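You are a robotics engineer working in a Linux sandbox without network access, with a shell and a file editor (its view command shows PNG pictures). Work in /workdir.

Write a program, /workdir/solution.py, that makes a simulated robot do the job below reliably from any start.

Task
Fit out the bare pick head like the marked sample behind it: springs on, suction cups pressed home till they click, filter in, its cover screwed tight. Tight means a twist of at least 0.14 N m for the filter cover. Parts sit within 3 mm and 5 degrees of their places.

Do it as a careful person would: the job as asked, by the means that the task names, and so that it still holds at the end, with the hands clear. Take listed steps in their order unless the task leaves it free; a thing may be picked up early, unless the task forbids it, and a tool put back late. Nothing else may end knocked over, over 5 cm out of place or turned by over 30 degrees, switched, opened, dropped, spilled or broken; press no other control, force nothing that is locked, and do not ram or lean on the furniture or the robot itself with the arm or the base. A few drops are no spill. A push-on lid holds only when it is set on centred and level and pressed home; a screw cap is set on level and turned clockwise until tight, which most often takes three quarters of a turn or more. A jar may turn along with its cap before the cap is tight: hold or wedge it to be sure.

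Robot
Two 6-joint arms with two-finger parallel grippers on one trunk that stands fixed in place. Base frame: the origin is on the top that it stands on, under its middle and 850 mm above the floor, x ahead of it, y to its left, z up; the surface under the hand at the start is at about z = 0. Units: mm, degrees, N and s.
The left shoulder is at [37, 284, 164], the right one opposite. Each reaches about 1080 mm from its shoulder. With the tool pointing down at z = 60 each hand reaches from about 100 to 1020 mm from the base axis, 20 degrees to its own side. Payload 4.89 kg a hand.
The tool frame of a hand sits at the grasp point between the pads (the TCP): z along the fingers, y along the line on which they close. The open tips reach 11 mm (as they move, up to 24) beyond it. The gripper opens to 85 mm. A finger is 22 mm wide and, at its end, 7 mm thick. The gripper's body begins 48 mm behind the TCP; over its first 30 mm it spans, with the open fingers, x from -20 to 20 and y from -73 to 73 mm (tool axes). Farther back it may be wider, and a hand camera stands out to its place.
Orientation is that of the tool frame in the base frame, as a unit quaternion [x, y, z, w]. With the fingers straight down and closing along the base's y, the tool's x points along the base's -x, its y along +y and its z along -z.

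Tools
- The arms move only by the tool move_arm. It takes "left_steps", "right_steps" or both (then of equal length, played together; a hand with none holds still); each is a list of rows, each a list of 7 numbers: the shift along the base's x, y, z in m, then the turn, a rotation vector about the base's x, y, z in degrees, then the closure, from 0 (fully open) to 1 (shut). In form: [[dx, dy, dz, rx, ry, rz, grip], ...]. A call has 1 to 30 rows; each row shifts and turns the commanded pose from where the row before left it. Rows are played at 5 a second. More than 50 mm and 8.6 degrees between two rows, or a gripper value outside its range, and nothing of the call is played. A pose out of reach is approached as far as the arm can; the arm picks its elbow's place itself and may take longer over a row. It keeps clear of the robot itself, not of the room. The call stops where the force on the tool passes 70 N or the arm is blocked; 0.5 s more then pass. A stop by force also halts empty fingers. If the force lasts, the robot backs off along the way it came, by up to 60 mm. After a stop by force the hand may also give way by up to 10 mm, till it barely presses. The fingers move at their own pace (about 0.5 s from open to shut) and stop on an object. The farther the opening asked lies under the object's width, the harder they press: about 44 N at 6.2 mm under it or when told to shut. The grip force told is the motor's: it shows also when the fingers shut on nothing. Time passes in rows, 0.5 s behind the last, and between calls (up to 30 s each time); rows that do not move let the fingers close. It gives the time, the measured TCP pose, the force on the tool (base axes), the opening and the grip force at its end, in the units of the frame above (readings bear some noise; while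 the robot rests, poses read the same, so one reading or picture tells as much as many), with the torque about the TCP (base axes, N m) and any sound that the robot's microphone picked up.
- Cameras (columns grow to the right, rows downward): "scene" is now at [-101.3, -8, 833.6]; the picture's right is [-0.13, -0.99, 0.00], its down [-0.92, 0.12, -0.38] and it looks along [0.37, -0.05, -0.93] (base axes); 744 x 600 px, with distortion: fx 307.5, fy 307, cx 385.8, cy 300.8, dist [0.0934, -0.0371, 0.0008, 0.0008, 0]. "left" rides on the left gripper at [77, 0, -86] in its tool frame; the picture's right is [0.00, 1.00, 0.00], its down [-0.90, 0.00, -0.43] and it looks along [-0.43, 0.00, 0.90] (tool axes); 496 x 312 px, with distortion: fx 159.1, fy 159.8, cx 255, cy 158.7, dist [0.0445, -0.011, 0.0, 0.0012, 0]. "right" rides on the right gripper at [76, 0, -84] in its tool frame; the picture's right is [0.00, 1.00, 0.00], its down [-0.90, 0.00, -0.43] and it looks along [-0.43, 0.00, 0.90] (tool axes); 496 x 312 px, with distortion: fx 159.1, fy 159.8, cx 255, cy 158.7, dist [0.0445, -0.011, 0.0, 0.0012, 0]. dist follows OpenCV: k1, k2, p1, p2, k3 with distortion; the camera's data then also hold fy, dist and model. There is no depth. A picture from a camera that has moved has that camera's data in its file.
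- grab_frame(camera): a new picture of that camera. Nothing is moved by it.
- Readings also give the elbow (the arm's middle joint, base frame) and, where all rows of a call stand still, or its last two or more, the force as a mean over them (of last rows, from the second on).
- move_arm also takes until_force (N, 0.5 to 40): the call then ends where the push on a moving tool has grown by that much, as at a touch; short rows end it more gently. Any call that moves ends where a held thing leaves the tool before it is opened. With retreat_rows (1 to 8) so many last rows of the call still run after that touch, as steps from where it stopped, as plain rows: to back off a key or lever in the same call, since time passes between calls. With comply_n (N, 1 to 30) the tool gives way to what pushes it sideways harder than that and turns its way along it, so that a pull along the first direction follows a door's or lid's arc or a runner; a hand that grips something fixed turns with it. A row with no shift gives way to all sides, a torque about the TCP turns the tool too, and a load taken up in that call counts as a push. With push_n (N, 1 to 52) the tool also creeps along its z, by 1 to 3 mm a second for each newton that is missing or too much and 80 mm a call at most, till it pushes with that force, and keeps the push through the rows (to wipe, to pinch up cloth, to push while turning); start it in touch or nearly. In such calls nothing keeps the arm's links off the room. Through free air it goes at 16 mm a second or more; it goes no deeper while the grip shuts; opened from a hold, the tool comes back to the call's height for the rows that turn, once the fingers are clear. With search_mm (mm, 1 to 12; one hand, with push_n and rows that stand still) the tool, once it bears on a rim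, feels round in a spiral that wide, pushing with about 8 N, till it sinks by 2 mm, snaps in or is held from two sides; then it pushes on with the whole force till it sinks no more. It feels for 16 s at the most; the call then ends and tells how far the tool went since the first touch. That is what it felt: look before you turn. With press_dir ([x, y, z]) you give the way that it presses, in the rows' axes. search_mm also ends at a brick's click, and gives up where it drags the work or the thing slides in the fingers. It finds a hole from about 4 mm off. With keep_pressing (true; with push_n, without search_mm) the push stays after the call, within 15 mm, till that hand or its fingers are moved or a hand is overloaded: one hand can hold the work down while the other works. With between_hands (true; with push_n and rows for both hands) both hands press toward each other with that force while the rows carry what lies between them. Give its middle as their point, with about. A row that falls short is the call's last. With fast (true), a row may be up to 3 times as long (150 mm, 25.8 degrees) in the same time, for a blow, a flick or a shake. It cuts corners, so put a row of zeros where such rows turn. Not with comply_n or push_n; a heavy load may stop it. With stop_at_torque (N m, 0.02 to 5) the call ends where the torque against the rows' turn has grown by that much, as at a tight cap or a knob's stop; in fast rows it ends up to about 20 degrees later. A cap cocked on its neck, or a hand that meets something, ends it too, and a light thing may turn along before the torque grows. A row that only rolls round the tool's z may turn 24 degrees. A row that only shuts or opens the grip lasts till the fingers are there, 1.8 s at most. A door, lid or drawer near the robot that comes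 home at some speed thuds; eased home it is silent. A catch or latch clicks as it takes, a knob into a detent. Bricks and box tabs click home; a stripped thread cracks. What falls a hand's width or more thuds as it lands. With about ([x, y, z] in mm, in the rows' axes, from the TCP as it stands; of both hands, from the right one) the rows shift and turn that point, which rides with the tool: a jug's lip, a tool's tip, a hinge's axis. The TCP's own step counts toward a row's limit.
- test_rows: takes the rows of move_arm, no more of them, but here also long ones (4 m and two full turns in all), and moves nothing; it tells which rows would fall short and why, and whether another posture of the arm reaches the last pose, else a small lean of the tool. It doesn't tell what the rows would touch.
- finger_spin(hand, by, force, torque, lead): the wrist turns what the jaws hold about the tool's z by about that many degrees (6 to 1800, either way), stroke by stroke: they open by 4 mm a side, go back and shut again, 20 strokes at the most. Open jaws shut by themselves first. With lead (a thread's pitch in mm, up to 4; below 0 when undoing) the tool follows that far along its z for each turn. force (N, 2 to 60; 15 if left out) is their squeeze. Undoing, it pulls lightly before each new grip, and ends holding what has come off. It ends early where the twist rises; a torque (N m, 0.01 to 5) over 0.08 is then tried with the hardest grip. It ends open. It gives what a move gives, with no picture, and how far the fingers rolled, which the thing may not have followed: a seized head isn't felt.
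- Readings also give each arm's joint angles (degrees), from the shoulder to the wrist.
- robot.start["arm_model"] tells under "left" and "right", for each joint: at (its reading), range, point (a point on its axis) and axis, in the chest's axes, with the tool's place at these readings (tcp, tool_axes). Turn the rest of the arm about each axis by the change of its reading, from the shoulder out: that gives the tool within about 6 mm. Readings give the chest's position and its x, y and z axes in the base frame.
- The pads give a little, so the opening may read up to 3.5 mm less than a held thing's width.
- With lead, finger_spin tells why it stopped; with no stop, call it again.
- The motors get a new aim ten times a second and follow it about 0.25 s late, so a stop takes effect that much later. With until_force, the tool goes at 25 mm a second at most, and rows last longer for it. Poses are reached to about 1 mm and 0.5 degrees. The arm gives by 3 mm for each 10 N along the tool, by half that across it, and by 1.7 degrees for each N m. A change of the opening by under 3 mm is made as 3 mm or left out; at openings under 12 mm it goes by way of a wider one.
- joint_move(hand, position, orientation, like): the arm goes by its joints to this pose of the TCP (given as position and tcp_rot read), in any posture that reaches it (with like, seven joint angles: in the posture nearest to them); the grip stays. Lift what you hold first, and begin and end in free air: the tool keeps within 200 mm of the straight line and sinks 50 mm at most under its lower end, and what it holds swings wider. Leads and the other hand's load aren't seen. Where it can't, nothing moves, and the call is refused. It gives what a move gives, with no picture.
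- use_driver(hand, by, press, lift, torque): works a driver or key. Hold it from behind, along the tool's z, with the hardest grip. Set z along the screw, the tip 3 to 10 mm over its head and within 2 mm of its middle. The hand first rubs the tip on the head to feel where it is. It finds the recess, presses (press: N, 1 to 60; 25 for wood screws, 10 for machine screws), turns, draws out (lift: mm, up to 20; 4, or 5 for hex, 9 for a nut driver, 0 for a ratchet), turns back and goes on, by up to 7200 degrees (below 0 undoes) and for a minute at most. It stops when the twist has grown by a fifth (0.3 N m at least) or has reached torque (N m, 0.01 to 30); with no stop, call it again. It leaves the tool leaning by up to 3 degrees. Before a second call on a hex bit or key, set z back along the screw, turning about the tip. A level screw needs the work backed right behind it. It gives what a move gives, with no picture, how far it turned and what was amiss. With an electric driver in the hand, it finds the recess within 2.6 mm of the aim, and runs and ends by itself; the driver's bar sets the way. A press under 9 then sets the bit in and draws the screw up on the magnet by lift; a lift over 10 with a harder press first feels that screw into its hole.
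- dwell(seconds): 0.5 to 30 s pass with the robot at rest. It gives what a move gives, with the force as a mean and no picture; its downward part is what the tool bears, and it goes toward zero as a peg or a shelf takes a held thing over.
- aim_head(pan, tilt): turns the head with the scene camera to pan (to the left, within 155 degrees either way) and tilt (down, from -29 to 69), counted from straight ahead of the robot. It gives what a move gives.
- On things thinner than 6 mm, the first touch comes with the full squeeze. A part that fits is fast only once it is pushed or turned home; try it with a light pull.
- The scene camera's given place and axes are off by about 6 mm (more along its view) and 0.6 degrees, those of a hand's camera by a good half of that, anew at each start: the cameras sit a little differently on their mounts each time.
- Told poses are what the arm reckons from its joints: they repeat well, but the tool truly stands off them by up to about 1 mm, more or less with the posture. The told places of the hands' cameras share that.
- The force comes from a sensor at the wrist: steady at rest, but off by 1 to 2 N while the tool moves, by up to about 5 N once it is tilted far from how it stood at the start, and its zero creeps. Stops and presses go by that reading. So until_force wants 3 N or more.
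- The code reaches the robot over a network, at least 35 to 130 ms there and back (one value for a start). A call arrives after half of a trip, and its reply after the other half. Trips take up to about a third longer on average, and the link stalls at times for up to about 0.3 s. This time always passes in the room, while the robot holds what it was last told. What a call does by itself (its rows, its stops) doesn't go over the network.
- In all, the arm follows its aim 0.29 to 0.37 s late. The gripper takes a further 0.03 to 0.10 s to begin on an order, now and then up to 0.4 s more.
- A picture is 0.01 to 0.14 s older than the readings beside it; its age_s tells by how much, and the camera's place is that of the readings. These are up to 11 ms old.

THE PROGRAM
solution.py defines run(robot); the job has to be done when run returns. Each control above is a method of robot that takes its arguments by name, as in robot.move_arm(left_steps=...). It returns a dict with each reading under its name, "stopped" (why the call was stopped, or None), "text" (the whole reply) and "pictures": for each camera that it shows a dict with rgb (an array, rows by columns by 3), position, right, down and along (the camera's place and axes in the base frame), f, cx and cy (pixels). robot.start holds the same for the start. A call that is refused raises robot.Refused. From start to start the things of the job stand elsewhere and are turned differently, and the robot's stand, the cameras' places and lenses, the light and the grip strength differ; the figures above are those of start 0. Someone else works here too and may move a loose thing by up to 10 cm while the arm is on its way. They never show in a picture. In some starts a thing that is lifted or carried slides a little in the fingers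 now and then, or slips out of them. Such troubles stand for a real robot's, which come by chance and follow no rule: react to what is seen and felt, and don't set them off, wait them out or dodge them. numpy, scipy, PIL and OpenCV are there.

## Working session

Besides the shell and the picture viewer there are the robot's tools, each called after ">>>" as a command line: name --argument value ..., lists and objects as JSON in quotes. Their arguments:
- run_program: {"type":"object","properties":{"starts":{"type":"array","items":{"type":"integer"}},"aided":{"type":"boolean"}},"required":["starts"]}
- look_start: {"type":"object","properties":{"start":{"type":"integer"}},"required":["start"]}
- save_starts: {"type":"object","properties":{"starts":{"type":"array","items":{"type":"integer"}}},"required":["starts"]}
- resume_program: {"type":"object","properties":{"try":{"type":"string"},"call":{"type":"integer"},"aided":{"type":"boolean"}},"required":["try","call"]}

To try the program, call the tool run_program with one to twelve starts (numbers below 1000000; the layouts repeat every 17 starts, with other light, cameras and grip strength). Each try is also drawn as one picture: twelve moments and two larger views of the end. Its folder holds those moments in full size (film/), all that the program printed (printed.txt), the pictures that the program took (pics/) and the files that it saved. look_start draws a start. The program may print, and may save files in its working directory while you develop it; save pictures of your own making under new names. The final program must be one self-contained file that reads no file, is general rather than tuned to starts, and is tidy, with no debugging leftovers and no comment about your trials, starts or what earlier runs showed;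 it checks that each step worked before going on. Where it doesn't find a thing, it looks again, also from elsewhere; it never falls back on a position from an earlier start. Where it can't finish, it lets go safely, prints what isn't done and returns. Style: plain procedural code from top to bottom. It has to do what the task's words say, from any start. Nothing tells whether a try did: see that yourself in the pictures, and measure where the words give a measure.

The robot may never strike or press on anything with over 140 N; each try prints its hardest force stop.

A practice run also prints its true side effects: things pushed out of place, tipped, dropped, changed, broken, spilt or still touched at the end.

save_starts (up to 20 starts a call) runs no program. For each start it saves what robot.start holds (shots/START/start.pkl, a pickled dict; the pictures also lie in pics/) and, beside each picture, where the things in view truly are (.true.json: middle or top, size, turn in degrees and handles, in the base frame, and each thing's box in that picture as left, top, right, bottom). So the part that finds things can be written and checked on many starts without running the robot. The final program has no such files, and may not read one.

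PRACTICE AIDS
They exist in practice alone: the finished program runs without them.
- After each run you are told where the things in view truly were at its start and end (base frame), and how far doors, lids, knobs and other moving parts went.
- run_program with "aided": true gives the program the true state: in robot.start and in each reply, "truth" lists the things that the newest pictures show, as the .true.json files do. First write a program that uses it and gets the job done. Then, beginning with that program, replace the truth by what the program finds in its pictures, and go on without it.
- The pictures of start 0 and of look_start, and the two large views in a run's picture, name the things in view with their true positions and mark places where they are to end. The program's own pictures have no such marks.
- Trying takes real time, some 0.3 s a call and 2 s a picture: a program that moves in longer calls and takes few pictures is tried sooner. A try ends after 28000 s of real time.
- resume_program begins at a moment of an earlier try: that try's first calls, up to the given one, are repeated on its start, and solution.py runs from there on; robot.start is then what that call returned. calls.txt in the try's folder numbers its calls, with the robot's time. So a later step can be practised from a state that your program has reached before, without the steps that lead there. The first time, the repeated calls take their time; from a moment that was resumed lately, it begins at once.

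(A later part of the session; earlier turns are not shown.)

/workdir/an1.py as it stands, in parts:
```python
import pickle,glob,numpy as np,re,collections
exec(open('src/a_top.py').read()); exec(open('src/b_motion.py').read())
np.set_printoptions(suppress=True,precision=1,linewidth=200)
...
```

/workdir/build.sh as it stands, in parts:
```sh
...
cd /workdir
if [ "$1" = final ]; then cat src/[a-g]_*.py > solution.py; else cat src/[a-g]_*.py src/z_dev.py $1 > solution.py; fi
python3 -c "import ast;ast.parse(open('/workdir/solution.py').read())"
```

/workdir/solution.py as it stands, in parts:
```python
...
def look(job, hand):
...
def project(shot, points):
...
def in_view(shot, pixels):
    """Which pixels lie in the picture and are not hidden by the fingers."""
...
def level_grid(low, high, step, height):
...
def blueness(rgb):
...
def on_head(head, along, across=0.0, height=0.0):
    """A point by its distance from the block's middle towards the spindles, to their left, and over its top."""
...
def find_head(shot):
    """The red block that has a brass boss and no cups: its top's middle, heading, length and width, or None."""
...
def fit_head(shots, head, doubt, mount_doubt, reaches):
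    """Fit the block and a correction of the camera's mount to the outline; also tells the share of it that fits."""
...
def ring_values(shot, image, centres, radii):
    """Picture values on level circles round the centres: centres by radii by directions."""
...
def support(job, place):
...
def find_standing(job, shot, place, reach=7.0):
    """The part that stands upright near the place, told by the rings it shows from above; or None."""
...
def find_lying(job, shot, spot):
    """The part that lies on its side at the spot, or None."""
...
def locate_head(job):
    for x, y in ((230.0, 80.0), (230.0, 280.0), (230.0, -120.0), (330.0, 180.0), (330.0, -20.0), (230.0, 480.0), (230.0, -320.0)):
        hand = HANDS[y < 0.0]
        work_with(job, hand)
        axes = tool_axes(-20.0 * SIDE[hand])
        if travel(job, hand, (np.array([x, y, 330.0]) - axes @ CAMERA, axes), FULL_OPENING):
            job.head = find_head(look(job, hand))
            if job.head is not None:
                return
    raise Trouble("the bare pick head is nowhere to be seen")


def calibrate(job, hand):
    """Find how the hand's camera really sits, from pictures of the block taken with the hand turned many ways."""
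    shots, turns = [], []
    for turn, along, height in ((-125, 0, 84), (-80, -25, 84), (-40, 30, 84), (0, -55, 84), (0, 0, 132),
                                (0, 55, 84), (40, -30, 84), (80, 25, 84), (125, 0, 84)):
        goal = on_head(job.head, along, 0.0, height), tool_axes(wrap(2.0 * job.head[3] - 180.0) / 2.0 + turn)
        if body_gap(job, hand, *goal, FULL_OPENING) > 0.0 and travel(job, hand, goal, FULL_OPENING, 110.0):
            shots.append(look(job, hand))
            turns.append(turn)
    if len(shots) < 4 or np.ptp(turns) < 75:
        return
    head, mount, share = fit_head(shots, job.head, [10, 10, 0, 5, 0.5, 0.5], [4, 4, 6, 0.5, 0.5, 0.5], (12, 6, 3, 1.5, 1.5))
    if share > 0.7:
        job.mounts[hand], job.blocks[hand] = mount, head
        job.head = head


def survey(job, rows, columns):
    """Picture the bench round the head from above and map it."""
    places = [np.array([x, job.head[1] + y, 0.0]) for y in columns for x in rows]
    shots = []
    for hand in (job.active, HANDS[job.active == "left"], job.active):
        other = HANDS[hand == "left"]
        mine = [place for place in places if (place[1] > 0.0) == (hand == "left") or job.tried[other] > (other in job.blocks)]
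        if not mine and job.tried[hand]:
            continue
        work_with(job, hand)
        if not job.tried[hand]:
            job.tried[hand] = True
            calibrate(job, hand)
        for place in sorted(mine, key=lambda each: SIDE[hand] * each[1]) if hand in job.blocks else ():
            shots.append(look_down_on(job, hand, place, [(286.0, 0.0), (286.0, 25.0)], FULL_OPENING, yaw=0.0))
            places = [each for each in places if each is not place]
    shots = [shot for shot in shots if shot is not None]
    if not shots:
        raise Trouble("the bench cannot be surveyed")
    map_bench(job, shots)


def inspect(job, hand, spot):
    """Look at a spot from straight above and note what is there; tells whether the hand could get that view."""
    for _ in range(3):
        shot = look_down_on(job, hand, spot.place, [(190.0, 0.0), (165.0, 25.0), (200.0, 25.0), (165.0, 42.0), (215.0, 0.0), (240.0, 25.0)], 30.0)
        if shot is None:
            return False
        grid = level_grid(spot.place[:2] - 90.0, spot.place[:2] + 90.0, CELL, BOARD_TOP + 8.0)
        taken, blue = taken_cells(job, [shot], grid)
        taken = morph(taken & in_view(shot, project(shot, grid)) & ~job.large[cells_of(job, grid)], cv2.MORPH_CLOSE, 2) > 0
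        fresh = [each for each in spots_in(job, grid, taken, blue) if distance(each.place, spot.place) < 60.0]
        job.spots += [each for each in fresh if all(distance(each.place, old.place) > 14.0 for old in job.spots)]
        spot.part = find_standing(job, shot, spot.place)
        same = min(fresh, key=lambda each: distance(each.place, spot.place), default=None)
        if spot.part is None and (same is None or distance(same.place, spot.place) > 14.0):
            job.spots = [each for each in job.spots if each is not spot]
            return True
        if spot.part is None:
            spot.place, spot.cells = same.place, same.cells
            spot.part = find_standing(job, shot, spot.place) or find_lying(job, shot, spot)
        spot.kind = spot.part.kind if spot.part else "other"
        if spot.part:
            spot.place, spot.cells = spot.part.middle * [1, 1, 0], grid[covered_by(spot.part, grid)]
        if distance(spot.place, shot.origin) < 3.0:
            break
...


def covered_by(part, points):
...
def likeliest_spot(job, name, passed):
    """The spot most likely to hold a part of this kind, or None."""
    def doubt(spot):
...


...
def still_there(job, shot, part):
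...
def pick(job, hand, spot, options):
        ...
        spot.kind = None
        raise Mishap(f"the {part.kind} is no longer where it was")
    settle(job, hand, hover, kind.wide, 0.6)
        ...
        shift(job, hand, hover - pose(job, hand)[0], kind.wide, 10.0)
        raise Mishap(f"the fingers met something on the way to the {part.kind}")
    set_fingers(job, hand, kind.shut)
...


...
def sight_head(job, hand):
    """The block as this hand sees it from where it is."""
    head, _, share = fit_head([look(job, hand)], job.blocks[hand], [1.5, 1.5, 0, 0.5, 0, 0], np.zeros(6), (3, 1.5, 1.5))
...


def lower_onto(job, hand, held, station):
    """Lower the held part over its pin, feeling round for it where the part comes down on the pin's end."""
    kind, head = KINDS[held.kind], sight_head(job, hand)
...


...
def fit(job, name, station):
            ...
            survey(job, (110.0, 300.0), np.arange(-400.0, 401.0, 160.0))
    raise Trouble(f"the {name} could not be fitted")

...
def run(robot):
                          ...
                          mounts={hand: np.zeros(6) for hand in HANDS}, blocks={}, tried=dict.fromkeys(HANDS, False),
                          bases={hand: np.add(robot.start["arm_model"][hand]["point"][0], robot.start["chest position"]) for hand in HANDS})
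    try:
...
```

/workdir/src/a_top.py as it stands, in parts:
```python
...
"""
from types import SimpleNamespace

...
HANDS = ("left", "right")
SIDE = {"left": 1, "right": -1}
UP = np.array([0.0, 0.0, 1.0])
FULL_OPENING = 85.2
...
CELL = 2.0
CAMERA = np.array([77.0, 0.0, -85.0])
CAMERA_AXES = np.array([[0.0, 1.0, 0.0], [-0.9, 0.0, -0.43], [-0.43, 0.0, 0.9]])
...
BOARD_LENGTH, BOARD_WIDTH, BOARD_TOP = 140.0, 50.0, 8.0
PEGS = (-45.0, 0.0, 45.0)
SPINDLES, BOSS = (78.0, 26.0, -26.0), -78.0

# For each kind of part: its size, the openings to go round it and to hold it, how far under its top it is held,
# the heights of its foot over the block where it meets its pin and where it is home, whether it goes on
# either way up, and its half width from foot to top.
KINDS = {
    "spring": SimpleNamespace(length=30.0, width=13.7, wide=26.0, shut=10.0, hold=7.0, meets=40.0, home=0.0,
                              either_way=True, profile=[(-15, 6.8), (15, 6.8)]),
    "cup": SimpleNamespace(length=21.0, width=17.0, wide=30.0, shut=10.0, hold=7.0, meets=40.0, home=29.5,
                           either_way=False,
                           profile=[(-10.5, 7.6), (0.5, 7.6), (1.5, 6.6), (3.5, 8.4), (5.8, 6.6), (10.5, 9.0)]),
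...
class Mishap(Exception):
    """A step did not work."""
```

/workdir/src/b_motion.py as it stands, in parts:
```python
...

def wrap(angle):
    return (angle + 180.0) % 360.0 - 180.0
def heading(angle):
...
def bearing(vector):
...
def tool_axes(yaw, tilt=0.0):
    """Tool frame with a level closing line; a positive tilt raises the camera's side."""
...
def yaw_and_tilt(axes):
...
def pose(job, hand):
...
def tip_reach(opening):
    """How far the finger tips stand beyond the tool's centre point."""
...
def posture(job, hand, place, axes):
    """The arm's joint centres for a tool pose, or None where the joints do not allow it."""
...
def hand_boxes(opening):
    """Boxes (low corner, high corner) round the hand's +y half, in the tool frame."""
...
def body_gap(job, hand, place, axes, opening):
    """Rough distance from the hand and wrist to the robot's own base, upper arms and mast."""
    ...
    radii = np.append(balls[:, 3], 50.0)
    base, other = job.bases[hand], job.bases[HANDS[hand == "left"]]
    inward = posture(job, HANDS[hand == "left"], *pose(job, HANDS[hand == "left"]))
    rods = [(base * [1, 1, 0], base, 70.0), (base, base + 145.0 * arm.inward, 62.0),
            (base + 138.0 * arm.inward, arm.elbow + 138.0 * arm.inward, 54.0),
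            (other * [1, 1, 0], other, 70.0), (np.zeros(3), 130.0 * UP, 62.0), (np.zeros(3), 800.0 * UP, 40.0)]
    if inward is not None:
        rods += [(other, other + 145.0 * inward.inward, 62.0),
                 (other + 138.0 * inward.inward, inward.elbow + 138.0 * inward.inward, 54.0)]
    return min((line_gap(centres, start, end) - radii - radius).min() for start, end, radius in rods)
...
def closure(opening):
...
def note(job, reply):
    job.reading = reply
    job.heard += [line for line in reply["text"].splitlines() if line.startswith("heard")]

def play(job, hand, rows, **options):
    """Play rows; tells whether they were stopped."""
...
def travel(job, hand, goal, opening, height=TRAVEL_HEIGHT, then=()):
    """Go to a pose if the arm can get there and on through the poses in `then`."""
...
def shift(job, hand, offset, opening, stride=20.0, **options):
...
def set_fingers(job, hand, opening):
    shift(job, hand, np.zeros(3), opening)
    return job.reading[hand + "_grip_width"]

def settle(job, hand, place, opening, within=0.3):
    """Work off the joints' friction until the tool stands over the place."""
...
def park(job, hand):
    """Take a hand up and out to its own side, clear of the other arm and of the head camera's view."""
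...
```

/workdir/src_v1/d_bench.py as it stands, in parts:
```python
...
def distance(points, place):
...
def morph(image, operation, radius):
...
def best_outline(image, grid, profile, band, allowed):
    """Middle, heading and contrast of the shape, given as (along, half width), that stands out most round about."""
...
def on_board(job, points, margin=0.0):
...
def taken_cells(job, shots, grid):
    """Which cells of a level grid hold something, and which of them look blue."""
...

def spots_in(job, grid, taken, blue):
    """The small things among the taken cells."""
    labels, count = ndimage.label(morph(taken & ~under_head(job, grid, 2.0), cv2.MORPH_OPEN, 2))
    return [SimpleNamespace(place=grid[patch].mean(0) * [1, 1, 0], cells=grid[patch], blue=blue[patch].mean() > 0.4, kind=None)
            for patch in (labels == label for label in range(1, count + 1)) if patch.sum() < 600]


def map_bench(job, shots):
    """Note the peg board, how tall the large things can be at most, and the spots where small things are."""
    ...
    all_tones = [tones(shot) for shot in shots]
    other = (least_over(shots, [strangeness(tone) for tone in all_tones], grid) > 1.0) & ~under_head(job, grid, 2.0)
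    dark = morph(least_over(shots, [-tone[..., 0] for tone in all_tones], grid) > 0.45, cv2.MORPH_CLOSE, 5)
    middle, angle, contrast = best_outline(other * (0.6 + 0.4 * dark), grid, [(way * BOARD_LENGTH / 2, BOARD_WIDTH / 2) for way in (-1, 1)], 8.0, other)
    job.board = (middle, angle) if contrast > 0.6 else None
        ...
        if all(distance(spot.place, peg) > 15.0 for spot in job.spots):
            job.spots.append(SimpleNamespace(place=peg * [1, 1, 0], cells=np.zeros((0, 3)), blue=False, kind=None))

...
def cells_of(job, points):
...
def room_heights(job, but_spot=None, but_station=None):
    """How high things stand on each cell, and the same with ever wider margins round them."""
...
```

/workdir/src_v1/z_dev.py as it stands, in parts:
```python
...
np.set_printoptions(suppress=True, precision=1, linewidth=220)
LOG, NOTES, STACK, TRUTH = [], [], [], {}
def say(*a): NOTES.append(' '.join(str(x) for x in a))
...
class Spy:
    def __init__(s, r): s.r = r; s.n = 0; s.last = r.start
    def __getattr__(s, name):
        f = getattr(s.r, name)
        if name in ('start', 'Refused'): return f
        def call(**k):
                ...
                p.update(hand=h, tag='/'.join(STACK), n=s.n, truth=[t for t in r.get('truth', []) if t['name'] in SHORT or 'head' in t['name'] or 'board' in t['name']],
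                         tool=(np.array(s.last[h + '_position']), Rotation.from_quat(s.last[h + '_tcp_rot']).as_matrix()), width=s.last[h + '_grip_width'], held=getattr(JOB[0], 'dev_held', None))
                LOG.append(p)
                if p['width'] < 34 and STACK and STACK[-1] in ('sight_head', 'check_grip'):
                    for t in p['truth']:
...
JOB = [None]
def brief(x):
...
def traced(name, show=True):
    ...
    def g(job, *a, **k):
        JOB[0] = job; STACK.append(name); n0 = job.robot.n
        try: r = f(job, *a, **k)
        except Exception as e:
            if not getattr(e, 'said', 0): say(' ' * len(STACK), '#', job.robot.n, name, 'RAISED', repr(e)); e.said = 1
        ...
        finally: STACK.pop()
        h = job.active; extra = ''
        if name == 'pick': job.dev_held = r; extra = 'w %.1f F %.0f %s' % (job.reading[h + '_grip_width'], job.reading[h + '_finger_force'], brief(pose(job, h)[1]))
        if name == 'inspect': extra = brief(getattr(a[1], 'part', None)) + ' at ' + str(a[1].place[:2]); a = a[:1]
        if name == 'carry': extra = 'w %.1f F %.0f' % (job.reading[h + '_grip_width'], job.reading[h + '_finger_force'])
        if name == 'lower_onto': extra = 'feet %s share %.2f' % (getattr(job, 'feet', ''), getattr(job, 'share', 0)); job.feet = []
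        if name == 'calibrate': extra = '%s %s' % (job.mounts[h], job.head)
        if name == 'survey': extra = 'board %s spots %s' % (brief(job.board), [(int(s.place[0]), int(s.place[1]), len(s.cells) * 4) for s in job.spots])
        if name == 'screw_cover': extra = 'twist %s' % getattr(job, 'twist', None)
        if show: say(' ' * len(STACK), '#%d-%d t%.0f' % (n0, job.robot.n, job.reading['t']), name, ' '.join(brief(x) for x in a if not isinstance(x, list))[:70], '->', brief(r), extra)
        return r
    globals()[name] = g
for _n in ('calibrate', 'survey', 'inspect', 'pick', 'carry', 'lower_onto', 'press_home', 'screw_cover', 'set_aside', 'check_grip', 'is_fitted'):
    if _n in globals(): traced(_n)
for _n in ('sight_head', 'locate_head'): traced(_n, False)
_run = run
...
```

```bash
cd /workdir && cat > src/f_plan.py <<'E'


# ---------------------------------------------------------------- choosing poses

def hand_points(opening):
    """Points all over the hand, in the tool frame."""
    points = []
    for (low, high), step in zip(hand_boxes(opening), (3.5, 5.0, 6.0, 10.0, 14.0, 10.0)):
        sides = [np.linspace(start, end, int((end - start) / step) + 2) for start, end in zip(low, high)]
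        box = np.stack(np.meshgrid(*sides), axis=-1).reshape(-1, 3)
        points.append(box[((box == low) | (box == high)).any(1)])
    return np.vstack(points + [each * [1, -1, 1] for each in points])


def pose_cost(job, hand, place, axes, opening, room, points):
    """How much a pose crowds the things on the bench and the robot itself; infinite where it would touch them."""
    arm = posture(job, hand, place, axes)
    if arm is None or min(arm.wrist[2], arm.bend[2]) < 110.0:
        return np.inf
    placed = place + points @ axes.T
    cells, clear = cells_of(job, placed), placed[:, 2] - np.where(points[:, 2] < -10.0, 6.0, 0.5)
    cost = sum(weight for heights, weight in zip(room, (np.inf, 30.0, 10.0, 4.0)) if (clear < heights[cells]).any())
    if np.isinf(cost):
        return cost
    gap, (yaw, tilt) = body_gap(job, hand, place, axes, opening), yaw_and_tilt(axes)
    return np.inf if gap < -5.0 else cost + max(22.0 - gap, 0.0) + abs(wrap(yaw - arm.swing)) / 25.0 + 0.8 * abs(tilt)


def cheapest_first(options):
    return sorted((option for option in options if np.isfinite(option[0])), key=lambda option: option[0])


def look_down_on(job, hand, place, stances, opening, yaw=None):
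    """A picture from straight over a place, with the first (camera height, tilt) that the arm can take; or None."""
    points, room = hand_points(opening), room_heights(job)
    yaw = yaw_and_tilt(pose(job, hand)[1])[0] if yaw is None else yaw
    for height, tilt in stances:
        options = []
        for turn in np.arange(-180.0, 180.0, 20.0):
            axes = tool_axes(yaw + turn, tilt)
            goal = place * [1, 1, 0] + height * UP - axes @ (CAMERA + job.mounts[hand][:3] @ CAMERA_AXES)
            options.append((pose_cost(job, hand, goal, axes, opening, room, points) + abs(turn) / 10.0, (goal, axes)))
        if any(travel(job, hand, goal, opening) for _, goal in cheapest_first(options)[:3]):
            return look(job, hand)
    return None


def grasp_place(part, axes, floor):
    """Where the tool's centre goes for the pads to hold the part well and still clear the floor."""
    kind = KINDS[part.kind]
    tip = tip_reach(kind.width)
    pad = level_grid([-11.0, tip - 30.0], [11.0, tip], 1.0, 0.0).reshape(-1, 3)[:, [0, 2, 1]] @ axes.T
    if abs(part.axis[2]) > 0.5:
        place = part.middle + (kind.length / 2 - kind.hold) * UP - (tip - 8.0) * axes[:, 2]
        return place + max(floor + 3.0 - place[2] - pad[:, 2].min(), 0.0) * UP
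    height = max(floor + 1.5, part.middle[2] - 9.0) - pad[:, 2].min()
    touching = pad[np.abs(pad[:, 2] + height - part.middle[2]) < 1.0].mean(0)
    beyond = (pad[(pad[:, 2] + height < part.middle[2] + 22.0)] - touching) @ -part.axis
    ahead = np.clip(beyond.max() + 3.0 - kind.length / 2, 0.12 * kind.length, 0.25 * kind.length)
    return (part.middle + ahead * part.axis - touching) * [1, 1, 0] + height * UP


def in_hand(part, place, axes):
    """The part as the closed fingers hold it: its middle in the tool frame, and its lean against the tool."""
    yaw, tilt = yaw_and_tilt(axes)
    lean = np.degrees(np.arctan2(part.axis @ heading(yaw), part.axis[2]))
    return SimpleNamespace(kind=part.kind, middle=(part.middle - place) @ axes * [1, 0, 1], lean=wrap(lean - tilt))


def grasps(job, hand, part, room):
    """Ways to take the part, as (cost, pose, held part)."""
    kind, options = KINDS[part.kind], []
    points, lying = hand_points(kind.wide), abs(part.axis[2]) < 0.5
    if lying:
        yaws, tilts = bearing(part.axis) + np.array([0.0, 180.0]), range(-40, 71, 5)
    else:
        yaws, tilts = np.arange(0.0, 360.0, 15.0), (0, 12, -12, 22, -22, 32, -32, 45, 55, 62)
    for axis in (part.axis, -part.axis) if lying and kind.either_way else (part.axis,):
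        turned = SimpleNamespace(kind=part.kind, middle=part.middle, axis=axis)
        for yaw, tilt in itertools.product(yaws, tilts):
            axes = tool_axes(yaw, tilt)
            place = grasp_place(turned, axes, support(job, part.middle))
            cost = pose_cost(job, hand, place, axes, kind.wide, room, points)
            options.append((cost, (place, axes), in_hand(turned, place, axes)))
    return cheapest_first(options)


def settings(job, hand, held, middle, lean, room):
    """Poses that bring the held part's middle to a place with the given lean, as (cost, pose)."""
    tilt, opening, options = wrap(lean - held.lean), KINDS[held.kind].wide, []
    points = hand_points(opening)
    for yaw in np.arange(0.0, 360.0, 15.0) if -56.0 < tilt < 71.0 else ():
        axes = tool_axes(yaw, tilt)
        place = middle - axes @ held.middle
        options.append((pose_cost(job, hand, place, axes, opening, room, points), (place, axes)))
    return cheapest_first(options)


def seat_of(head, name, station, height=None):
    """Where the middle of a part is when its foot is home, or at the given height over the block."""
    kind = KINDS[name]
    return on_head(head, station, 0.0, (kind.home if height is None else height) + kind.length / 2)


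def grasps_to_fit(job, hand, spot, station):
    """The grasps from which the part at the spot can go straight onto its station."""
    part, room, costs, options = spot.part, room_heights(job, spot, station), {}, []
    if part.axis[2] < 0.5 and not KINDS[part.kind].either_way:
        return []
    for cost, grasp, held in grasps(job, hand, part, room_heights(job, spot)):
        key = round(held.lean), *np.round(held.middle)
        if key not in costs:
            ways = settings(job, hand, held, seat_of(job.head, part.kind, station), 0.0, room)
            costs[key] = ways[0][0] if ways else np.inf
        options.append((cost + costs[key], grasp, held))
    return cheapest_first(options)


def leans_on_bench(held):
    """How the held part can be put on the bench, as (cost, lean): upright if possible, else on its side."""
    return cheapest_first((1.4 * abs(lean) + 0.8 * abs(wrap(lean - held.lean)), lean) for lean in (0.0, 90.0, -90.0, 180.0)
                          if -38.0 < wrap(lean - held.lean) < 66.0)


def grasps_to_move(job, hand, spot):
    """The grasps for putting the part at the spot elsewhere, those first that turn it nearest to upright."""
    return cheapest_first((cost + leans_on_bench(held)[0][0], grasp, held)
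                          for cost, grasp, held in grasps(job, hand, spot.part, room_heights(job, spot))
                          if leans_on_bench(held))


def free_places(job, hand, room):
    """A few roomy places on the bench, near the head and well within the hand's reach."""
    clearance = ndimage.distance_transform_edt(room[0] == 0.0) * CELL
    merit = (np.minimum(clearance, 70.0) - 0.1 * distance(job.grid, job.head[:3])
             - 0.4 * np.maximum(np.abs(distance(job.grid, job.bases[hand]) - 430.0) - 130.0, 0.0))
    places = []
    for _ in range(6):
        places.append(job.grid[np.unravel_index(np.where(clearance > 30.0, merit, -np.inf).argmax(), merit.shape)])
        clearance[distance(job.grid, places[-1]) < 60.0] = 0.0
    return [place * [1, 1, 0] for place in places]


def settings_on_bench(job, hand, held):
    """Poses that put the held part down at a free place where it is easy to take again, as (cost, pose)."""
    kind, room = KINDS[held.kind], room_heights(job)
    points, places = hand_points(kind.wide), free_places(job, hand, room)
    for _, lean in leans_on_bench(held):
        lying, options = abs(lean) == 90.0, []
        rest = (kind.width if lying else kind.length) / 2
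        lowest = ((points - held.middle) @ tool_axes(0.0, lean - held.lean)[2]).min()
        for rank, place in enumerate(places):
            for cost, (goal, axes) in settings(job, hand, held, place + np.clip(1.0 - lowest, rest, rest + 6.0) * UP, lean, room):
                part = SimpleNamespace(kind=held.kind, middle=place + rest * UP,
                                       axis=heading(yaw_and_tilt(axes)[0] + 90.0 - lean))
                cost += min(pose_cost(job, hand, grasp_place(part, again, 0.0), again, kind.wide, room, points)
                            for again in (tool_axes(bearing(part.axis), 55.0), tool_axes(bearing(part.axis) + 180.0, -35.0))) if lying else 0.0
                options.append((cost + 4.0 * rank, (goal, axes)))
        if cheapest_first(options):
            return cheapest_first(options)
    return []
E
cat > src/g_job.py <<'E'


# ---------------------------------------------------------------- getting to know the bench

def work_with(job, hand):
    park(job, other(hand))
    job.active = hand


def locate_head(job):
    """Look along the bench until the bare head is seen, and lay the map out round it."""
    for x, y in itertools.product((230.0, 330.0), (80.0, 280.0, -120.0, 480.0, -320.0)):
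        hand = "left" if y > 0.0 else "right"
        work_with(job, hand)
        axes = tool_axes(-20.0 * SIDE[hand])
        if travel(job, hand, (np.array([x, y, 330.0]) - axes @ CAMERA, axes), FULL_OPENING):
            job.head = find_head(look(job, hand))
            if job.head is not None:
                job.grid = level_grid(job.head[:2] - [400.0, 640.0], job.head[:2] + [360.0, 640.0], CELL, BOARD_TOP)
                job.tall = np.zeros(job.grid.shape[:2])
                return
    raise Mishap("the bare pick head is nowhere to be seen")


def calibrate(job, hand):
    """Find how the hand's camera really sits, from pictures of the block taken with the hand turned many ways."""
    work_with(job, hand)
    shots, turns = [], []
    for turn, along, height in ((-125, 0, 84), (-80, -25, 84), (-40, 30, 84), (0, -55, 84), (0, 0, 132),
                                (0, 55, 84), (40, -30, 84), (80, 25, 84), (125, 0, 84)):
        goal = on_head(job.head, along, 0.0, height), tool_axes(wrap(2.0 * job.head[3] - 180.0) / 2.0 + turn)
        if body_gap(job, hand, *goal, FULL_OPENING) > 0.0 and travel(job, hand, goal, FULL_OPENING, 110.0):
            shots.append(look(job, hand))
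            turns.append(turn)
    if len(shots) >= 4 and np.ptp(turns) >= 75:
        head, mount, share = fit_head(shots, job.head, [10, 10, 0, 5, 0.5, 0.5], [4, 4, 6, 0.5, 0.5, 0.5],
                                      (12, 6, 3, 1.5, 1.5))
        if share > 0.7:
            job.mounts[hand], job.blocks[hand], job.head = mount, head, head


def survey(job, wider=False):
    """Picture the bench round the head from above and map it."""
    rows = [(40.0, 286.0, 480.0), (200.0, 286.0, 480.0), (350.0, 286.0, 480.0), (440.0, 330.0, 160.0)] if wider else [
        (110.0, 286.0, 400.0), (290.0, 286.0, 400.0), (440.0, 330.0, 240.0)]
    views = [np.array([x, job.head[1] + y, height]) for x, height, half in rows for y in np.arange(-half, half + 1.0, 160.0)]
    shots = []
    for hand in sorted(job.blocks, key=lambda each: each != job.active):
        work_with(job, hand)
        for view in sorted(views, key=lambda each: SIDE[hand] * each[1]):
            if (view[1] > 0.0) == (hand == "left") or len(job.blocks) == 1:
                shots.append(look_down_on(job, hand, view, [(view[2], 0.0), (view[2], 25.0)], FULL_OPENING, 0.0))
    shots = [shot for shot in shots if shot is not None]
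    if not shots:
        raise Mishap("the bench cannot be surveyed")
    map_bench(job, shots)


def forget(job, spot):
    job.spots = [each for each in job.spots if each is not spot]


def inspect(job, hand, spot):
    """Look at a spot from straight above and note what is there; tells whether the hand could get that view."""
    stances = [(190.0, 0.0), (165.0, 25.0), (200.0, 25.0), (165.0, 42.0), (215.0, 0.0), (240.0, 25.0)]
    for _ in range(3):
        shot = look_down_on(job, hand, spot.place, stances, 30.0)
        if shot is None:
            return False
        nearby = spots_near(job, shot, spot.place)
        job.spots += [each for each in nearby if all(distance(each.place, old.place) > 14.0 for old in job.spots)]
        spot.part = find_standing(job, shot, spot.place)
        if spot.part is None:
            same = min(nearby, key=lambda each: distance(each.place, spot.place), default=None)
            if same is None or distance(same.place, spot.place) > 14.0:
                forget(job, spot)
                break
            spot.place, spot.cells, spot.blue = same.place, same.cells, same.blue
            spot.part = find_standing(job, shot, spot.place) or find_lying(job, shot, spot)
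        spot.kind = spot.part.kind if spot.part else "other"
        if spot.part:
            spot.place, spot.cells = spot.part.middle * [1, 1, 0], job.grid[covered_by(spot.part, job.grid)]
        if distance(spot.place, shot.origin) < 3.0:
            break
    return True


def likeliest_spot(job, name, passed):
    """The spot most likely to hold a part of this kind, or None."""
    def doubt(spot):
        area = max(len(spot.cells) * CELL ** 2, 120.0)
        usual = {"spring": 210.0, "cup": 430.0, "filter": 330.0, "cover": 900.0}[name]
        return (abs(np.log(area / usual)) + 2.0 * (spot.blue != (name == "cup")) - 3.0 * (spot.kind == name)
                + (0.7 if name == "spring" else -0.7) * (not on_board(job, spot.place, 4.0)))
    return min((spot for spot in job.spots if spot.kind in (None, name) and not any(spot is each for each in passed)),
               key=doubt, default=None)


# ---------------------------------------------------------------- handling the parts

def check_grip(job, hand):
    kind = KINDS[job.held.kind]
    if not kind.shut + 1.2 < job.reading[hand + "_grip_width"] < kind.width + 3.0:
        name = job.held.kind
        let_go(job, hand)
        raise Mishap(f"the {name} is not in the fingers")


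def let_go(job, hand):
    opening = KINDS[job.held.kind].wide
    set_fingers(job, hand, opening)
    job.held = None
    shift(job, hand, 12.0 * UP, opening, 4.0)
    shift(job, hand, 48.0 * UP, opening)


def pick(job, hand, spot, options):
    """Take the part at the spot by the first of the grasps that the arm can reach; tells whether there was one."""
    part, kind = spot.part, KINDS[spot.kind]
    for _, (place, axes), held in options[:12]:
        lowest = (hand_points(kind.wide) @ axes[2]).min()
        hover = place * [1, 1, 0] + max(place[2] + 45.0, 55.0 - lowest) * UP
        if travel(job, hand, (hover, axes), kind.wide, then=[(place, axes)]):
            break
    else:
        return False
    forget(job, spot)
    if not still_there(job, look(job, hand), part):
        raise Mishap(f"the {part.kind} is no longer where it was")
    settle(job, hand, hover, kind.wide, 0.6)
    shift(job, hand, place - hover, kind.wide, 3.0, until_force=5.0)
    if pose(job, hand)[0][2] > place[2] + 3.0:
        shift(job, hand, hover - pose(job, hand)[0], kind.wide, 10.0)
        raise Mishap(f"the fingers met something on the way to the {part.kind}")
    set_fingers(job, hand, kind.shut)
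    job.held = SimpleNamespace(**{**vars(in_hand(part, *pose(job, hand))), "lean": held.lean})
    check_grip(job, hand)
    shift(job, hand, 14.0 * UP, kind.shut, 5.0)
    shift(job, hand, hover - pose(job, hand)[0], kind.shut)
    check_grip(job, hand)
    return True


def carry(job, hand, options, rise):
    """Bring the held part over the first of the poses that the arm can reach, and give that pose's place."""
    for _, (place, axes) in options[:12]:
        if travel(job, hand, (place + rise * UP, axes), KINDS[job.held.kind].shut, then=[(place, axes)]):
            check_grip(job, hand)
            return place
    raise Mishap(f"the {job.held.kind} cannot be brought to its place")


def put_down(job, hand):
    """Put the held part at a free place on the bench."""
    held, kind = job.held, KINDS[job.held.kind]
    check_grip(job, hand)
    place = carry(job, hand, settings_on_bench(job, hand, held), 14.0)
    shift(job, hand, place - 7.0 * UP - pose(job, hand)[0], kind.shut, 1.5, until_force=3.5)
    check_grip(job, hand)
    middle = (pose(job, hand)[0] + pose(job, hand)[1] @ held.middle) * [1, 1, 0]
    let_go(job, hand)
    job.spots.append(SimpleNamespace(place=middle, cells=job.grid[distance(job.grid, middle) < kind.length / 2],
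                                     blue=held.kind == "cup", kind=held.kind))


def fetch(job, name, station):
    """Find a part of this kind and take it so that it can go on its station, turning or moving it first if need be."""
    passed, moves = [], 0
    while moves < 6:
        spot = likeliest_spot(job, name, passed)
        if spot is None:
            raise Mishap(f"no {name} is to be seen within reach")
        passed.append(spot)
        for hand in sorted(job.blocks, key=lambda each: distance(spot.place, job.bases[each])):
            work_with(job, hand)
            if not inspect(job, hand, spot):
                continue
            if spot.part is None or spot.part.kind != name:
                break
            if pick(job, hand, spot, grasps_to_fit(job, hand, spot, station)):
                return
            if pick(job, hand, spot, grasps_to_move(job, hand, spot)):
                put_down(job, hand)
                moves += 1
                break
    raise Mishap(f"the {name} cannot be stood upright")


# ---------------------------------------------------------------- fitting the parts

def sight_head(job, hand):
    """The block as this hand sees it from where it is."""
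    head, _, share = fit_head([look(job, hand)], job.blocks[hand], [1.5, 1.5, 0, 0.5, 0, 0], np.zeros(6), (3, 1.5, 1.5))
    return head if share > 0.5 else job.blocks[hand]


def press(job, hand, opening, force, **options):
    """Press straight down; tells whether something clicked."""
    play(job, hand, [[0.0] * 6 + [closure(opening)]] * 10, push_n=force, press_dir=[0.0, 0.0, -1.0], **options)
    return job.clicked


def mount(job, hand, station):
    """Lower the held part over its pin, feeling round for it where the part comes down on the pin's end."""
    held, kind = job.held, KINDS[job.held.kind]
    seat = seat_of(job.head, held.kind, station)
    carry(job, hand, settings(job, hand, held, seat, 0.0, room_heights(job, None, station)), kind.meets - kind.home + 10.0)
    axes = pose(job, hand)[1]
    home = seat_of(sight_head(job, hand), held.kind, station) - axes @ held.middle
    yaw, above = yaw_and_tilt(axes)[0], kind.meets - kind.home + 8.0
    hops = [(0, 0), (3.5, 0), (-3.5, 0)] if held.kind == "cup" else [
        (0, 0), (2, 0), (-2, 0), (1, 1.7), (-1, -1.7), (-1, 1.7), (1, -1.7), (4, 0), (-4, 0)]
    for ahead, aside in hops:
        settle(job, hand, home + ahead * heading(yaw) + aside * heading(yaw + 90.0) + above * UP, kind.shut)
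        shift(job, hand, -(above + 6.0) * UP, kind.shut, 1.5, until_force=4.0)
        check_grip(job, hand)
        height = pose(job, hand)[0][2] - home[2]
        if held.kind == "cup":
            is_home = job.clicked or press(job, hand, kind.shut, 15.0, search_mm=4.0) or press(job, hand, kind.shut, 19.0)
        else:
            is_home = height < (kind.meets - kind.home) / 2
        if is_home:
            let_go(job, hand)
            return
        above = max(height + 4.0, kind.meets - kind.home + 3.0)
        shift(job, hand, (home[2] + above - pose(job, hand)[0][2]) * UP, kind.shut, 4.0)
    raise Mishap(f"the {held.kind} does not go on")


def is_on(job, hand, name, station):
    """Whether a part of this kind is seen on the station, where the bare head shows red or brass."""
    kind = KINDS[name]
    top = seat_of(job.blocks[hand], name, station) + (-10.0 if name == "cover" else kind.length / 2) * UP
    shot = look_down_on(job, hand, top, [(215.0, 0.0), (200.0, 25.0), (250.0, 25.0), (200.0, 42.0)], 30.0)
    if shot is None:
        raise Mishap("the head cannot be seen from above")
    blue = np.percentile(ring_values(shot, blueness(shot.rgb), top, [kind.width / 2 - 1.3]), 35)
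    job.dev = blue
    return blue > (0.3 if name == "cup" else -0.9)


def reach_over(job, hand, middle, opening, station, turns=(0.0,)):
    """Bring the upright hand's finger tips 12 mm over a station's part, free to go down to a place and turn there."""
    points, room, options = hand_points(opening), room_heights(job, None, station), []
    place = middle + tip_reach(opening) * UP
    for yaw in np.arange(0.0, 360.0, 15.0):
        poses = [(place, tool_axes(yaw + turn)) for turn in turns]
        options.append((max(pose_cost(job, hand, *each, opening, room, points) for each in poses), poses))
    for _, poses in cheapest_first(options)[:12]:
        if travel(job, hand, (place + 32.0 * UP, poses[0][1]), opening, 125.0, then=poses):
            return place
    raise Mishap("the hand cannot get at the head")


def touch_top(job, hand, name, station):
    """Feel for the top of a part on the head with shut fingers; tells how far it stands over its home."""
    top = seat_of(job.blocks[hand], name, station) + KINDS[name].length / 2 * UP
    place = reach_over(job, hand, top, 0.0, station)
    settle(job, hand, place + 16.0 * UP, 0.0, 0.6)
    shift(job, hand, -22.0 * UP, 0.0, 1.0, until_force=3.5)
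    return pose(job, hand)[0][2] - place[2]


def press_cup(job, hand, station):
    """Press a cup that sits loose on its spindle home with the finger tips."""
    touch_top(job, hand, "cup", station)
    clicked = press(job, hand, 0.0, 20.0) or press(job, hand, 0.0, 30.0)
    shift(job, hand, 50.0 * UP, 0.0)
    if not clicked:
        raise Mishap("the cup does not click")


def screw_cover(job, hand):
    """Spin the cover down its thread and tighten it; a cover that does not get home is taken off again."""
    kind = KINDS["cover"]
    grip = seat_of(job.blocks[hand], "cover", BOSS) + (kind.length / 2 - 18.0) * UP
    place = reach_over(job, hand, grip, kind.wide, BOSS, (0.0, -25.0, -50.0, -65.0))
    place += (seat_of(sight_head(job, hand), "cover", BOSS) - grip) * [1, 1, 0]
    settle(job, hand, place + 25.0 * UP, kind.wide)
    shift(job, hand, -25.0 * UP, kind.wide, 3.0, until_force=5.0)
    for _ in range(3):
        note(job, job.robot.finger_spin(hand=hand, by=600.0, force=20.0, torque=0.2, lead=THREAD_PITCH))
        if "twist" in (job.reading["stopped"] or ""):
            break
    set_fingers(job, hand, 0.0)
    idle = twist = job.reading[hand + "_moment"][2]
    for _ in range(16):
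        play(job, hand, [[0.0] * 5 + [-1.5, 1.0]])
        twist = job.reading[hand + "_moment"][2] - idle
        if twist > TIGHT:
            break
    job.held = SimpleNamespace(kind="cover", middle=(tip_reach(kind.width) + 1.0) * UP, lean=0.0)
    let_go(job, hand)
    proud = touch_top(job, hand, "cover", BOSS) + COVER_TRAVEL
    shift(job, hand, 30.0 * UP, 0.0)
    job.dev = twist, proud
    if twist > TIGHT and proud < 2.4:
        return
    place = reach_over(job, hand, grip, kind.wide, BOSS, (0.0, 25.0, 50.0))
    shift(job, hand, place - pose(job, hand)[0], kind.wide, 3.0, until_force=5.0)
    for _ in range(2):
        note(job, job.robot.finger_spin(hand=hand, by=-750.0, force=20.0, lead=-THREAD_PITCH))
        if job.reading[hand + "_grip_width"] < kind.width + 1.5:
            break
    set_fingers(job, hand, kind.shut)
    job.held = SimpleNamespace(kind="cover", middle=(tip_reach(kind.width) + 1.0) * UP, lean=0.0)
    shift(job, hand, 40.0 * UP, kind.shut, 3.0)
    raise Mishap("the cover does not screw down tight")


def fit(job, name, station):
    """Fit one part. After a mishap: put down what is held, look at the head and the bench again, and start over."""
    job.clicked = False
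    for attempt in range(8):
        try:
            if job.held:
                put_down(job, job.active)
            if attempt == 0 or not is_on(job, job.active, name, station):
                if attempt > 0:
                    survey(job, wider=attempt % 2 == 0)
                job.clicked = False
                fetch(job, name, station)
                mount(job, job.active, station)
                if not is_on(job, job.active, name, station):
                    raise Mishap(f"the {name} is not on the head")
            if name == "cup" and not job.clicked:
                press_cup(job, job.active, station)
            if name == "cover":
                screw_cover(job, job.active)
            return
        except Mishap as mishap:
            print(f"{mishap}; trying again")
    raise Mishap(f"the {name} could not be fitted")


def clear_away(job):
    """Let go of whatever is held, on the bench if that can be reached, and take both hands clear."""
    with contextlib.suppress(Mishap):
        if job.held:
            put_down(job, job.active)
    if job.held:
        shift(job, job.active, -pose(job, job.active)[0][2] * UP, KINDS[job.held.kind].shut, 3.0, until_force=3.5)
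        let_go(job, job.active)
    for hand in (job.active, other(job.active)):
        with contextlib.suppress(Mishap):
            park(job, hand)


def run(robot):
    job = SimpleNamespace(robot=robot, reading=robot.start, active="left", held=None, clicked=False, board=None,
                          spots=[], blocks={}, mounts={hand: np.zeros(6) for hand in HANDS},
                          bases={hand: np.add(robot.start["arm_model"][hand]["point"][0], robot.start["chest position"])
                                 for hand in HANDS})
    to_do = [(name, station) for name in ("spring", "cup") for station in SPINDLES] + [("filter", BOSS), ("cover", BOSS)]
    try:
        locate_head(job)
        for hand in (job.active, other(job.active)):
            calibrate(job, hand)
        survey(job)
        while to_do:
            fit(job, *to_do[0])
            to_do.pop(0)
    except (Mishap, robot.Refused) as reason:
        print(f"Stopped: {reason}. Not fitted: {', '.join(name for name, _ in to_do)}.")
    clear_away(job)
E
python - <<'E'
s=open('src/a_top.py').read()
s=s.replace("from types import","import contextlib\nimport itertools\nfrom types import")
s=s.replace("SPINDLES, BOSS = (78.0, 26.0, -26.0), -78.0\n","SPINDLES, BOSS = (78.0, 26.0, -26.0), -78.0\nTHREAD_PITCH, COVER_TRAVEL = 1.5, 5.0\nTIGHT = 0.28\n")
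open('src/a_top.py','w').write(s)
s=open('src/b_motion.py').read()
s=s.replace('''def wrap(angle):''','''def other(hand):
    return "right" if hand == "left" else "left"


def wrap(angle):''',1)
s=s.replace('''    base, other = job.bases[hand], job.bases[HANDS[hand == "left"]]
    inward = posture(job, HANDS[hand == "left"], *pose(job, HANDS[hand == "left"]))
''','''    base, far_base = job.bases[hand], job.bases[other(hand)]
    far_arm = posture(job, other(hand), *pose(job, other(hand)))
''').replace("(other * [1, 1, 0], other, 70.0)","(far_base * [1, 1, 0], far_base, 70.0)")
s=s.replace('''    if inward is not None:
        rods += [(other, other + 145.0 * inward.inward, 62.0),
                 (other + 138.0 * inward.inward, inward.elbow + 138.0 * inward.inward, 54.0)]''','''    if far_arm is not None:
        rods += [(far_base, far_base + 145.0 * far_arm.inward, 62.0),
                 (far_base + 138.0 * far_arm.inward, far_arm.elbow + 138.0 * far_arm.inward, 54.0)]''')
s=s.replace('''    job.heard += [line for line in reply["text"].splitlines() if line.startswith("heard")]''','''    job.clicked |= any(line.startswith("heard") and ("snap" in line or "click" in line)
                       for line in reply["text"].splitlines())''')
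open('src/b_motion.py','w').write(s)
s=open('src/d_bench.py').read()
s=s.replace('''    return [SimpleNamespace(place=grid[patch].mean(0) * [1, 1, 0], cells=grid[patch], blue=blue[patch].mean() > 0.4, kind=None)
            for patch in (labels == label for label in range(1, count + 1)) if patch.sum() < 600]
''','''    return [new_spot(grid[patch].mean(0), grid[patch], blue[patch].mean() > 0.4)
            for patch in (labels == label for label in range(1, count + 1)) if patch.sum() < 600]


def spots_near(job, shot, place):
    """The small things that one picture shows round a place."""
    grid = level_grid(place[:2] - 90.0, place[:2] + 90.0, CELL, BOARD_TOP)
    taken, blue = taken_cells(job, [shot], grid)
    taken &= in_view(shot, project(shot, grid)) & (job.tall[cells_of(job, grid)] == 0.0)
    spots = spots_in(job, grid, morph(taken, cv2.MORPH_CLOSE, 2) > 0, blue)
    return [spot for spot in spots if distance(spot.place, place) < 60.0]
''')
s=s.replace('''def spots_in(''','''def new_spot(place, cells, blue, kind=None):
    return SimpleNamespace(place=place * [1, 1, 0], cells=cells, blue=blue, kind=kind, part=None)


def spots_in(''',1)
s=s.replace("job.spots.append(SimpleNamespace(place=peg * [1, 1, 0], cells=np.zeros((0, 3)), blue=False, kind=None))","job.spots.append(new_spot(peg, np.zeros((0, 3)), False))")
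s=s.replace("    other = (least","    foreign = (least").replace("best_outline(other * (0.6","best_outline(foreign * (0.6").replace("8.0, other)","8.0, foreign)")
open('src/d_bench.py','w').write(s)
s=open('src/g_job.py').read()
s=s.replace('''    job.spots.append(SimpleNamespace(place=middle, cells=job.grid[distance(job.grid, middle) < kind.length / 2],
                                     blue=held.kind == "cup", kind=held.kind))''','''    cells = job.grid[distance(job.grid, middle) < kind.length / 2]
    job.spots.append(new_spot(middle, cells, held.kind == "cup", held.kind))''')
open('src/g_job.py','w').write(s)

s=open('src/z_dev.py').read()
a=s.index("        h = job.active; extra = ''"); b=s.index("        if show: say(")
s=s[:a]+'''        h = job.active; extra = ''
        if name == 'pick' and r: extra = '%s w %.1f F %.0f %s' % (brief(job.held), job.reading[h + '_grip_width'], job.reading[h + '_finger_force'], brief(pose(job, h)[1]))
        if name == 'inspect': extra = brief(a[1].part) + ' at ' + str(a[1].place[:2]); a = a[:1]
        if name == 'carry': extra = brief(pose(job, h)[1])
        if name == 'mount': extra = 'stops %s' % STOPS
        if name == 'calibrate': extra = '%s %s' % (job.mounts[h], job.head)
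        if name == 'survey': extra = 'board %s spots %s' % (brief(job.board), [(int(s.place[0]), int(s.place[1]), len(s.cells) * 4) for s in job.spots])
        if name in ('screw_cover', 'is_on'): extra = 'dev %s' % np.round(getattr(job, 'dev', 0), 2).tolist()
'''+s[b:]
s=s.replace("JOB[0] = job; STACK.append(name);","JOB[0] = job; STACK.append(name)\n        if name == 'mount': del STOPS[:]\n       ")
s=s.replace("LOG, NOTES, STACK, TRUTH = [], [], [], {}","LOG, NOTES, STACK, STOPS = [], [], [], []")
s=s.replace("held=getattr(JOB[0], 'dev_held', None)","held=JOB[0].held").replace("if p['width'] < 34 and STACK and STACK[-1] in ('sight_head', 'check_grip'):","if p['held']:")
s=s.replace("                s.last = r\n","                s.last = r\n                if 'mount' in STACK and ('until_force' in k or 'push_n' in k): STOPS.append(round(r[JOB[0].active + '_position'][2]))\n")
s=s.replace("('calibrate', 'survey', 'inspect', 'pick', 'carry', 'lower_onto', 'press_home', 'screw_cover', 'set_aside', 'check_grip', 'is_fitted')","('calibrate', 'survey', 'inspect', 'pick', 'carry', 'mount', 'press_cup', 'screw_cover', 'put_down', 'is_on')")
s=s.replace("for _n in ('sight_head', 'locate_head')","for _n in ('sight_head', 'locate_head', 'fetch')")
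open('src/z_dev.py','w').write(s)
E
cat > brief.py <<'E'
# brief.py runprefix [v] : one line per pick/insert
import sys,glob,re
for d in sorted(glob.glob('runs/%s*'%sys.argv[1])):
    print('==',d); line=''
    for l in open(d+'/notes.txt'):
        l=l.rstrip()
        m=re.search(r'#(\d+)-\d+ t\d+ pick (\w)\w+ <(\w+) <\w+ \[(.*?)\] \[(.*?)\]>> -> True <\w+ \[(.*)\] (\S+)> w (\S+) F (\S+) yaw (\S+) tilt (\S+)',l)
        if m:
            if line: print('  ',line)
            line='%s %s %s (%s) up %s tilt %s w %s'%(m[1],m[2],m[3],','.join('%.0f'%float(x) for x in m[4].split()[:2]),m[5].split()[2].rstrip('.'),m[11],m[8]); continue
        m=re.search(r'true in hand \w+ \[(.*)\] tilt (\S+) model \[(.*)\]',l)
        if m:
            a,b=[[float(x) for x in g.split()] for g in (m[1],m[3])]
            e=[round(x-y,1) for x,y in zip(a,b)]
            if max(map(abs,e))>1.5 or 3<int(m[2])<177: line+=' | ERR %s tilt %s'%(e,m[2])
            continue
        m=re.search(r' mount .*stops (.*)',l)
        if m: line+=' | '+m[1]; continue
        m=re.search(r' is_on .*-> (\w+) dev (.*)',l)
        if m: print('  ',line,'| on',m[1],m[2]); line=''; continue
        m=re.search(r' put_down ',l)
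        if m and 'RAISED' not in l: print('  ',line,'| put down'); line=''; continue
        if re.search(r'calibrate| carry .*-> \[|inspect .*-> True <|heard: snap|it sank and bears|twist at the wrist rose|pick .*-> False',l): continue
        if line: print('  ',line); line=''
        if 'survey' in l and len(sys.argv)<3: print('   survey',l.split()[0]); continue
        print('  ',l.strip()[:260])
E
./build.sh; python -m pyflakes solution.py 2>&1 | head
```

```text
python3.13: No module named pyflakes
```

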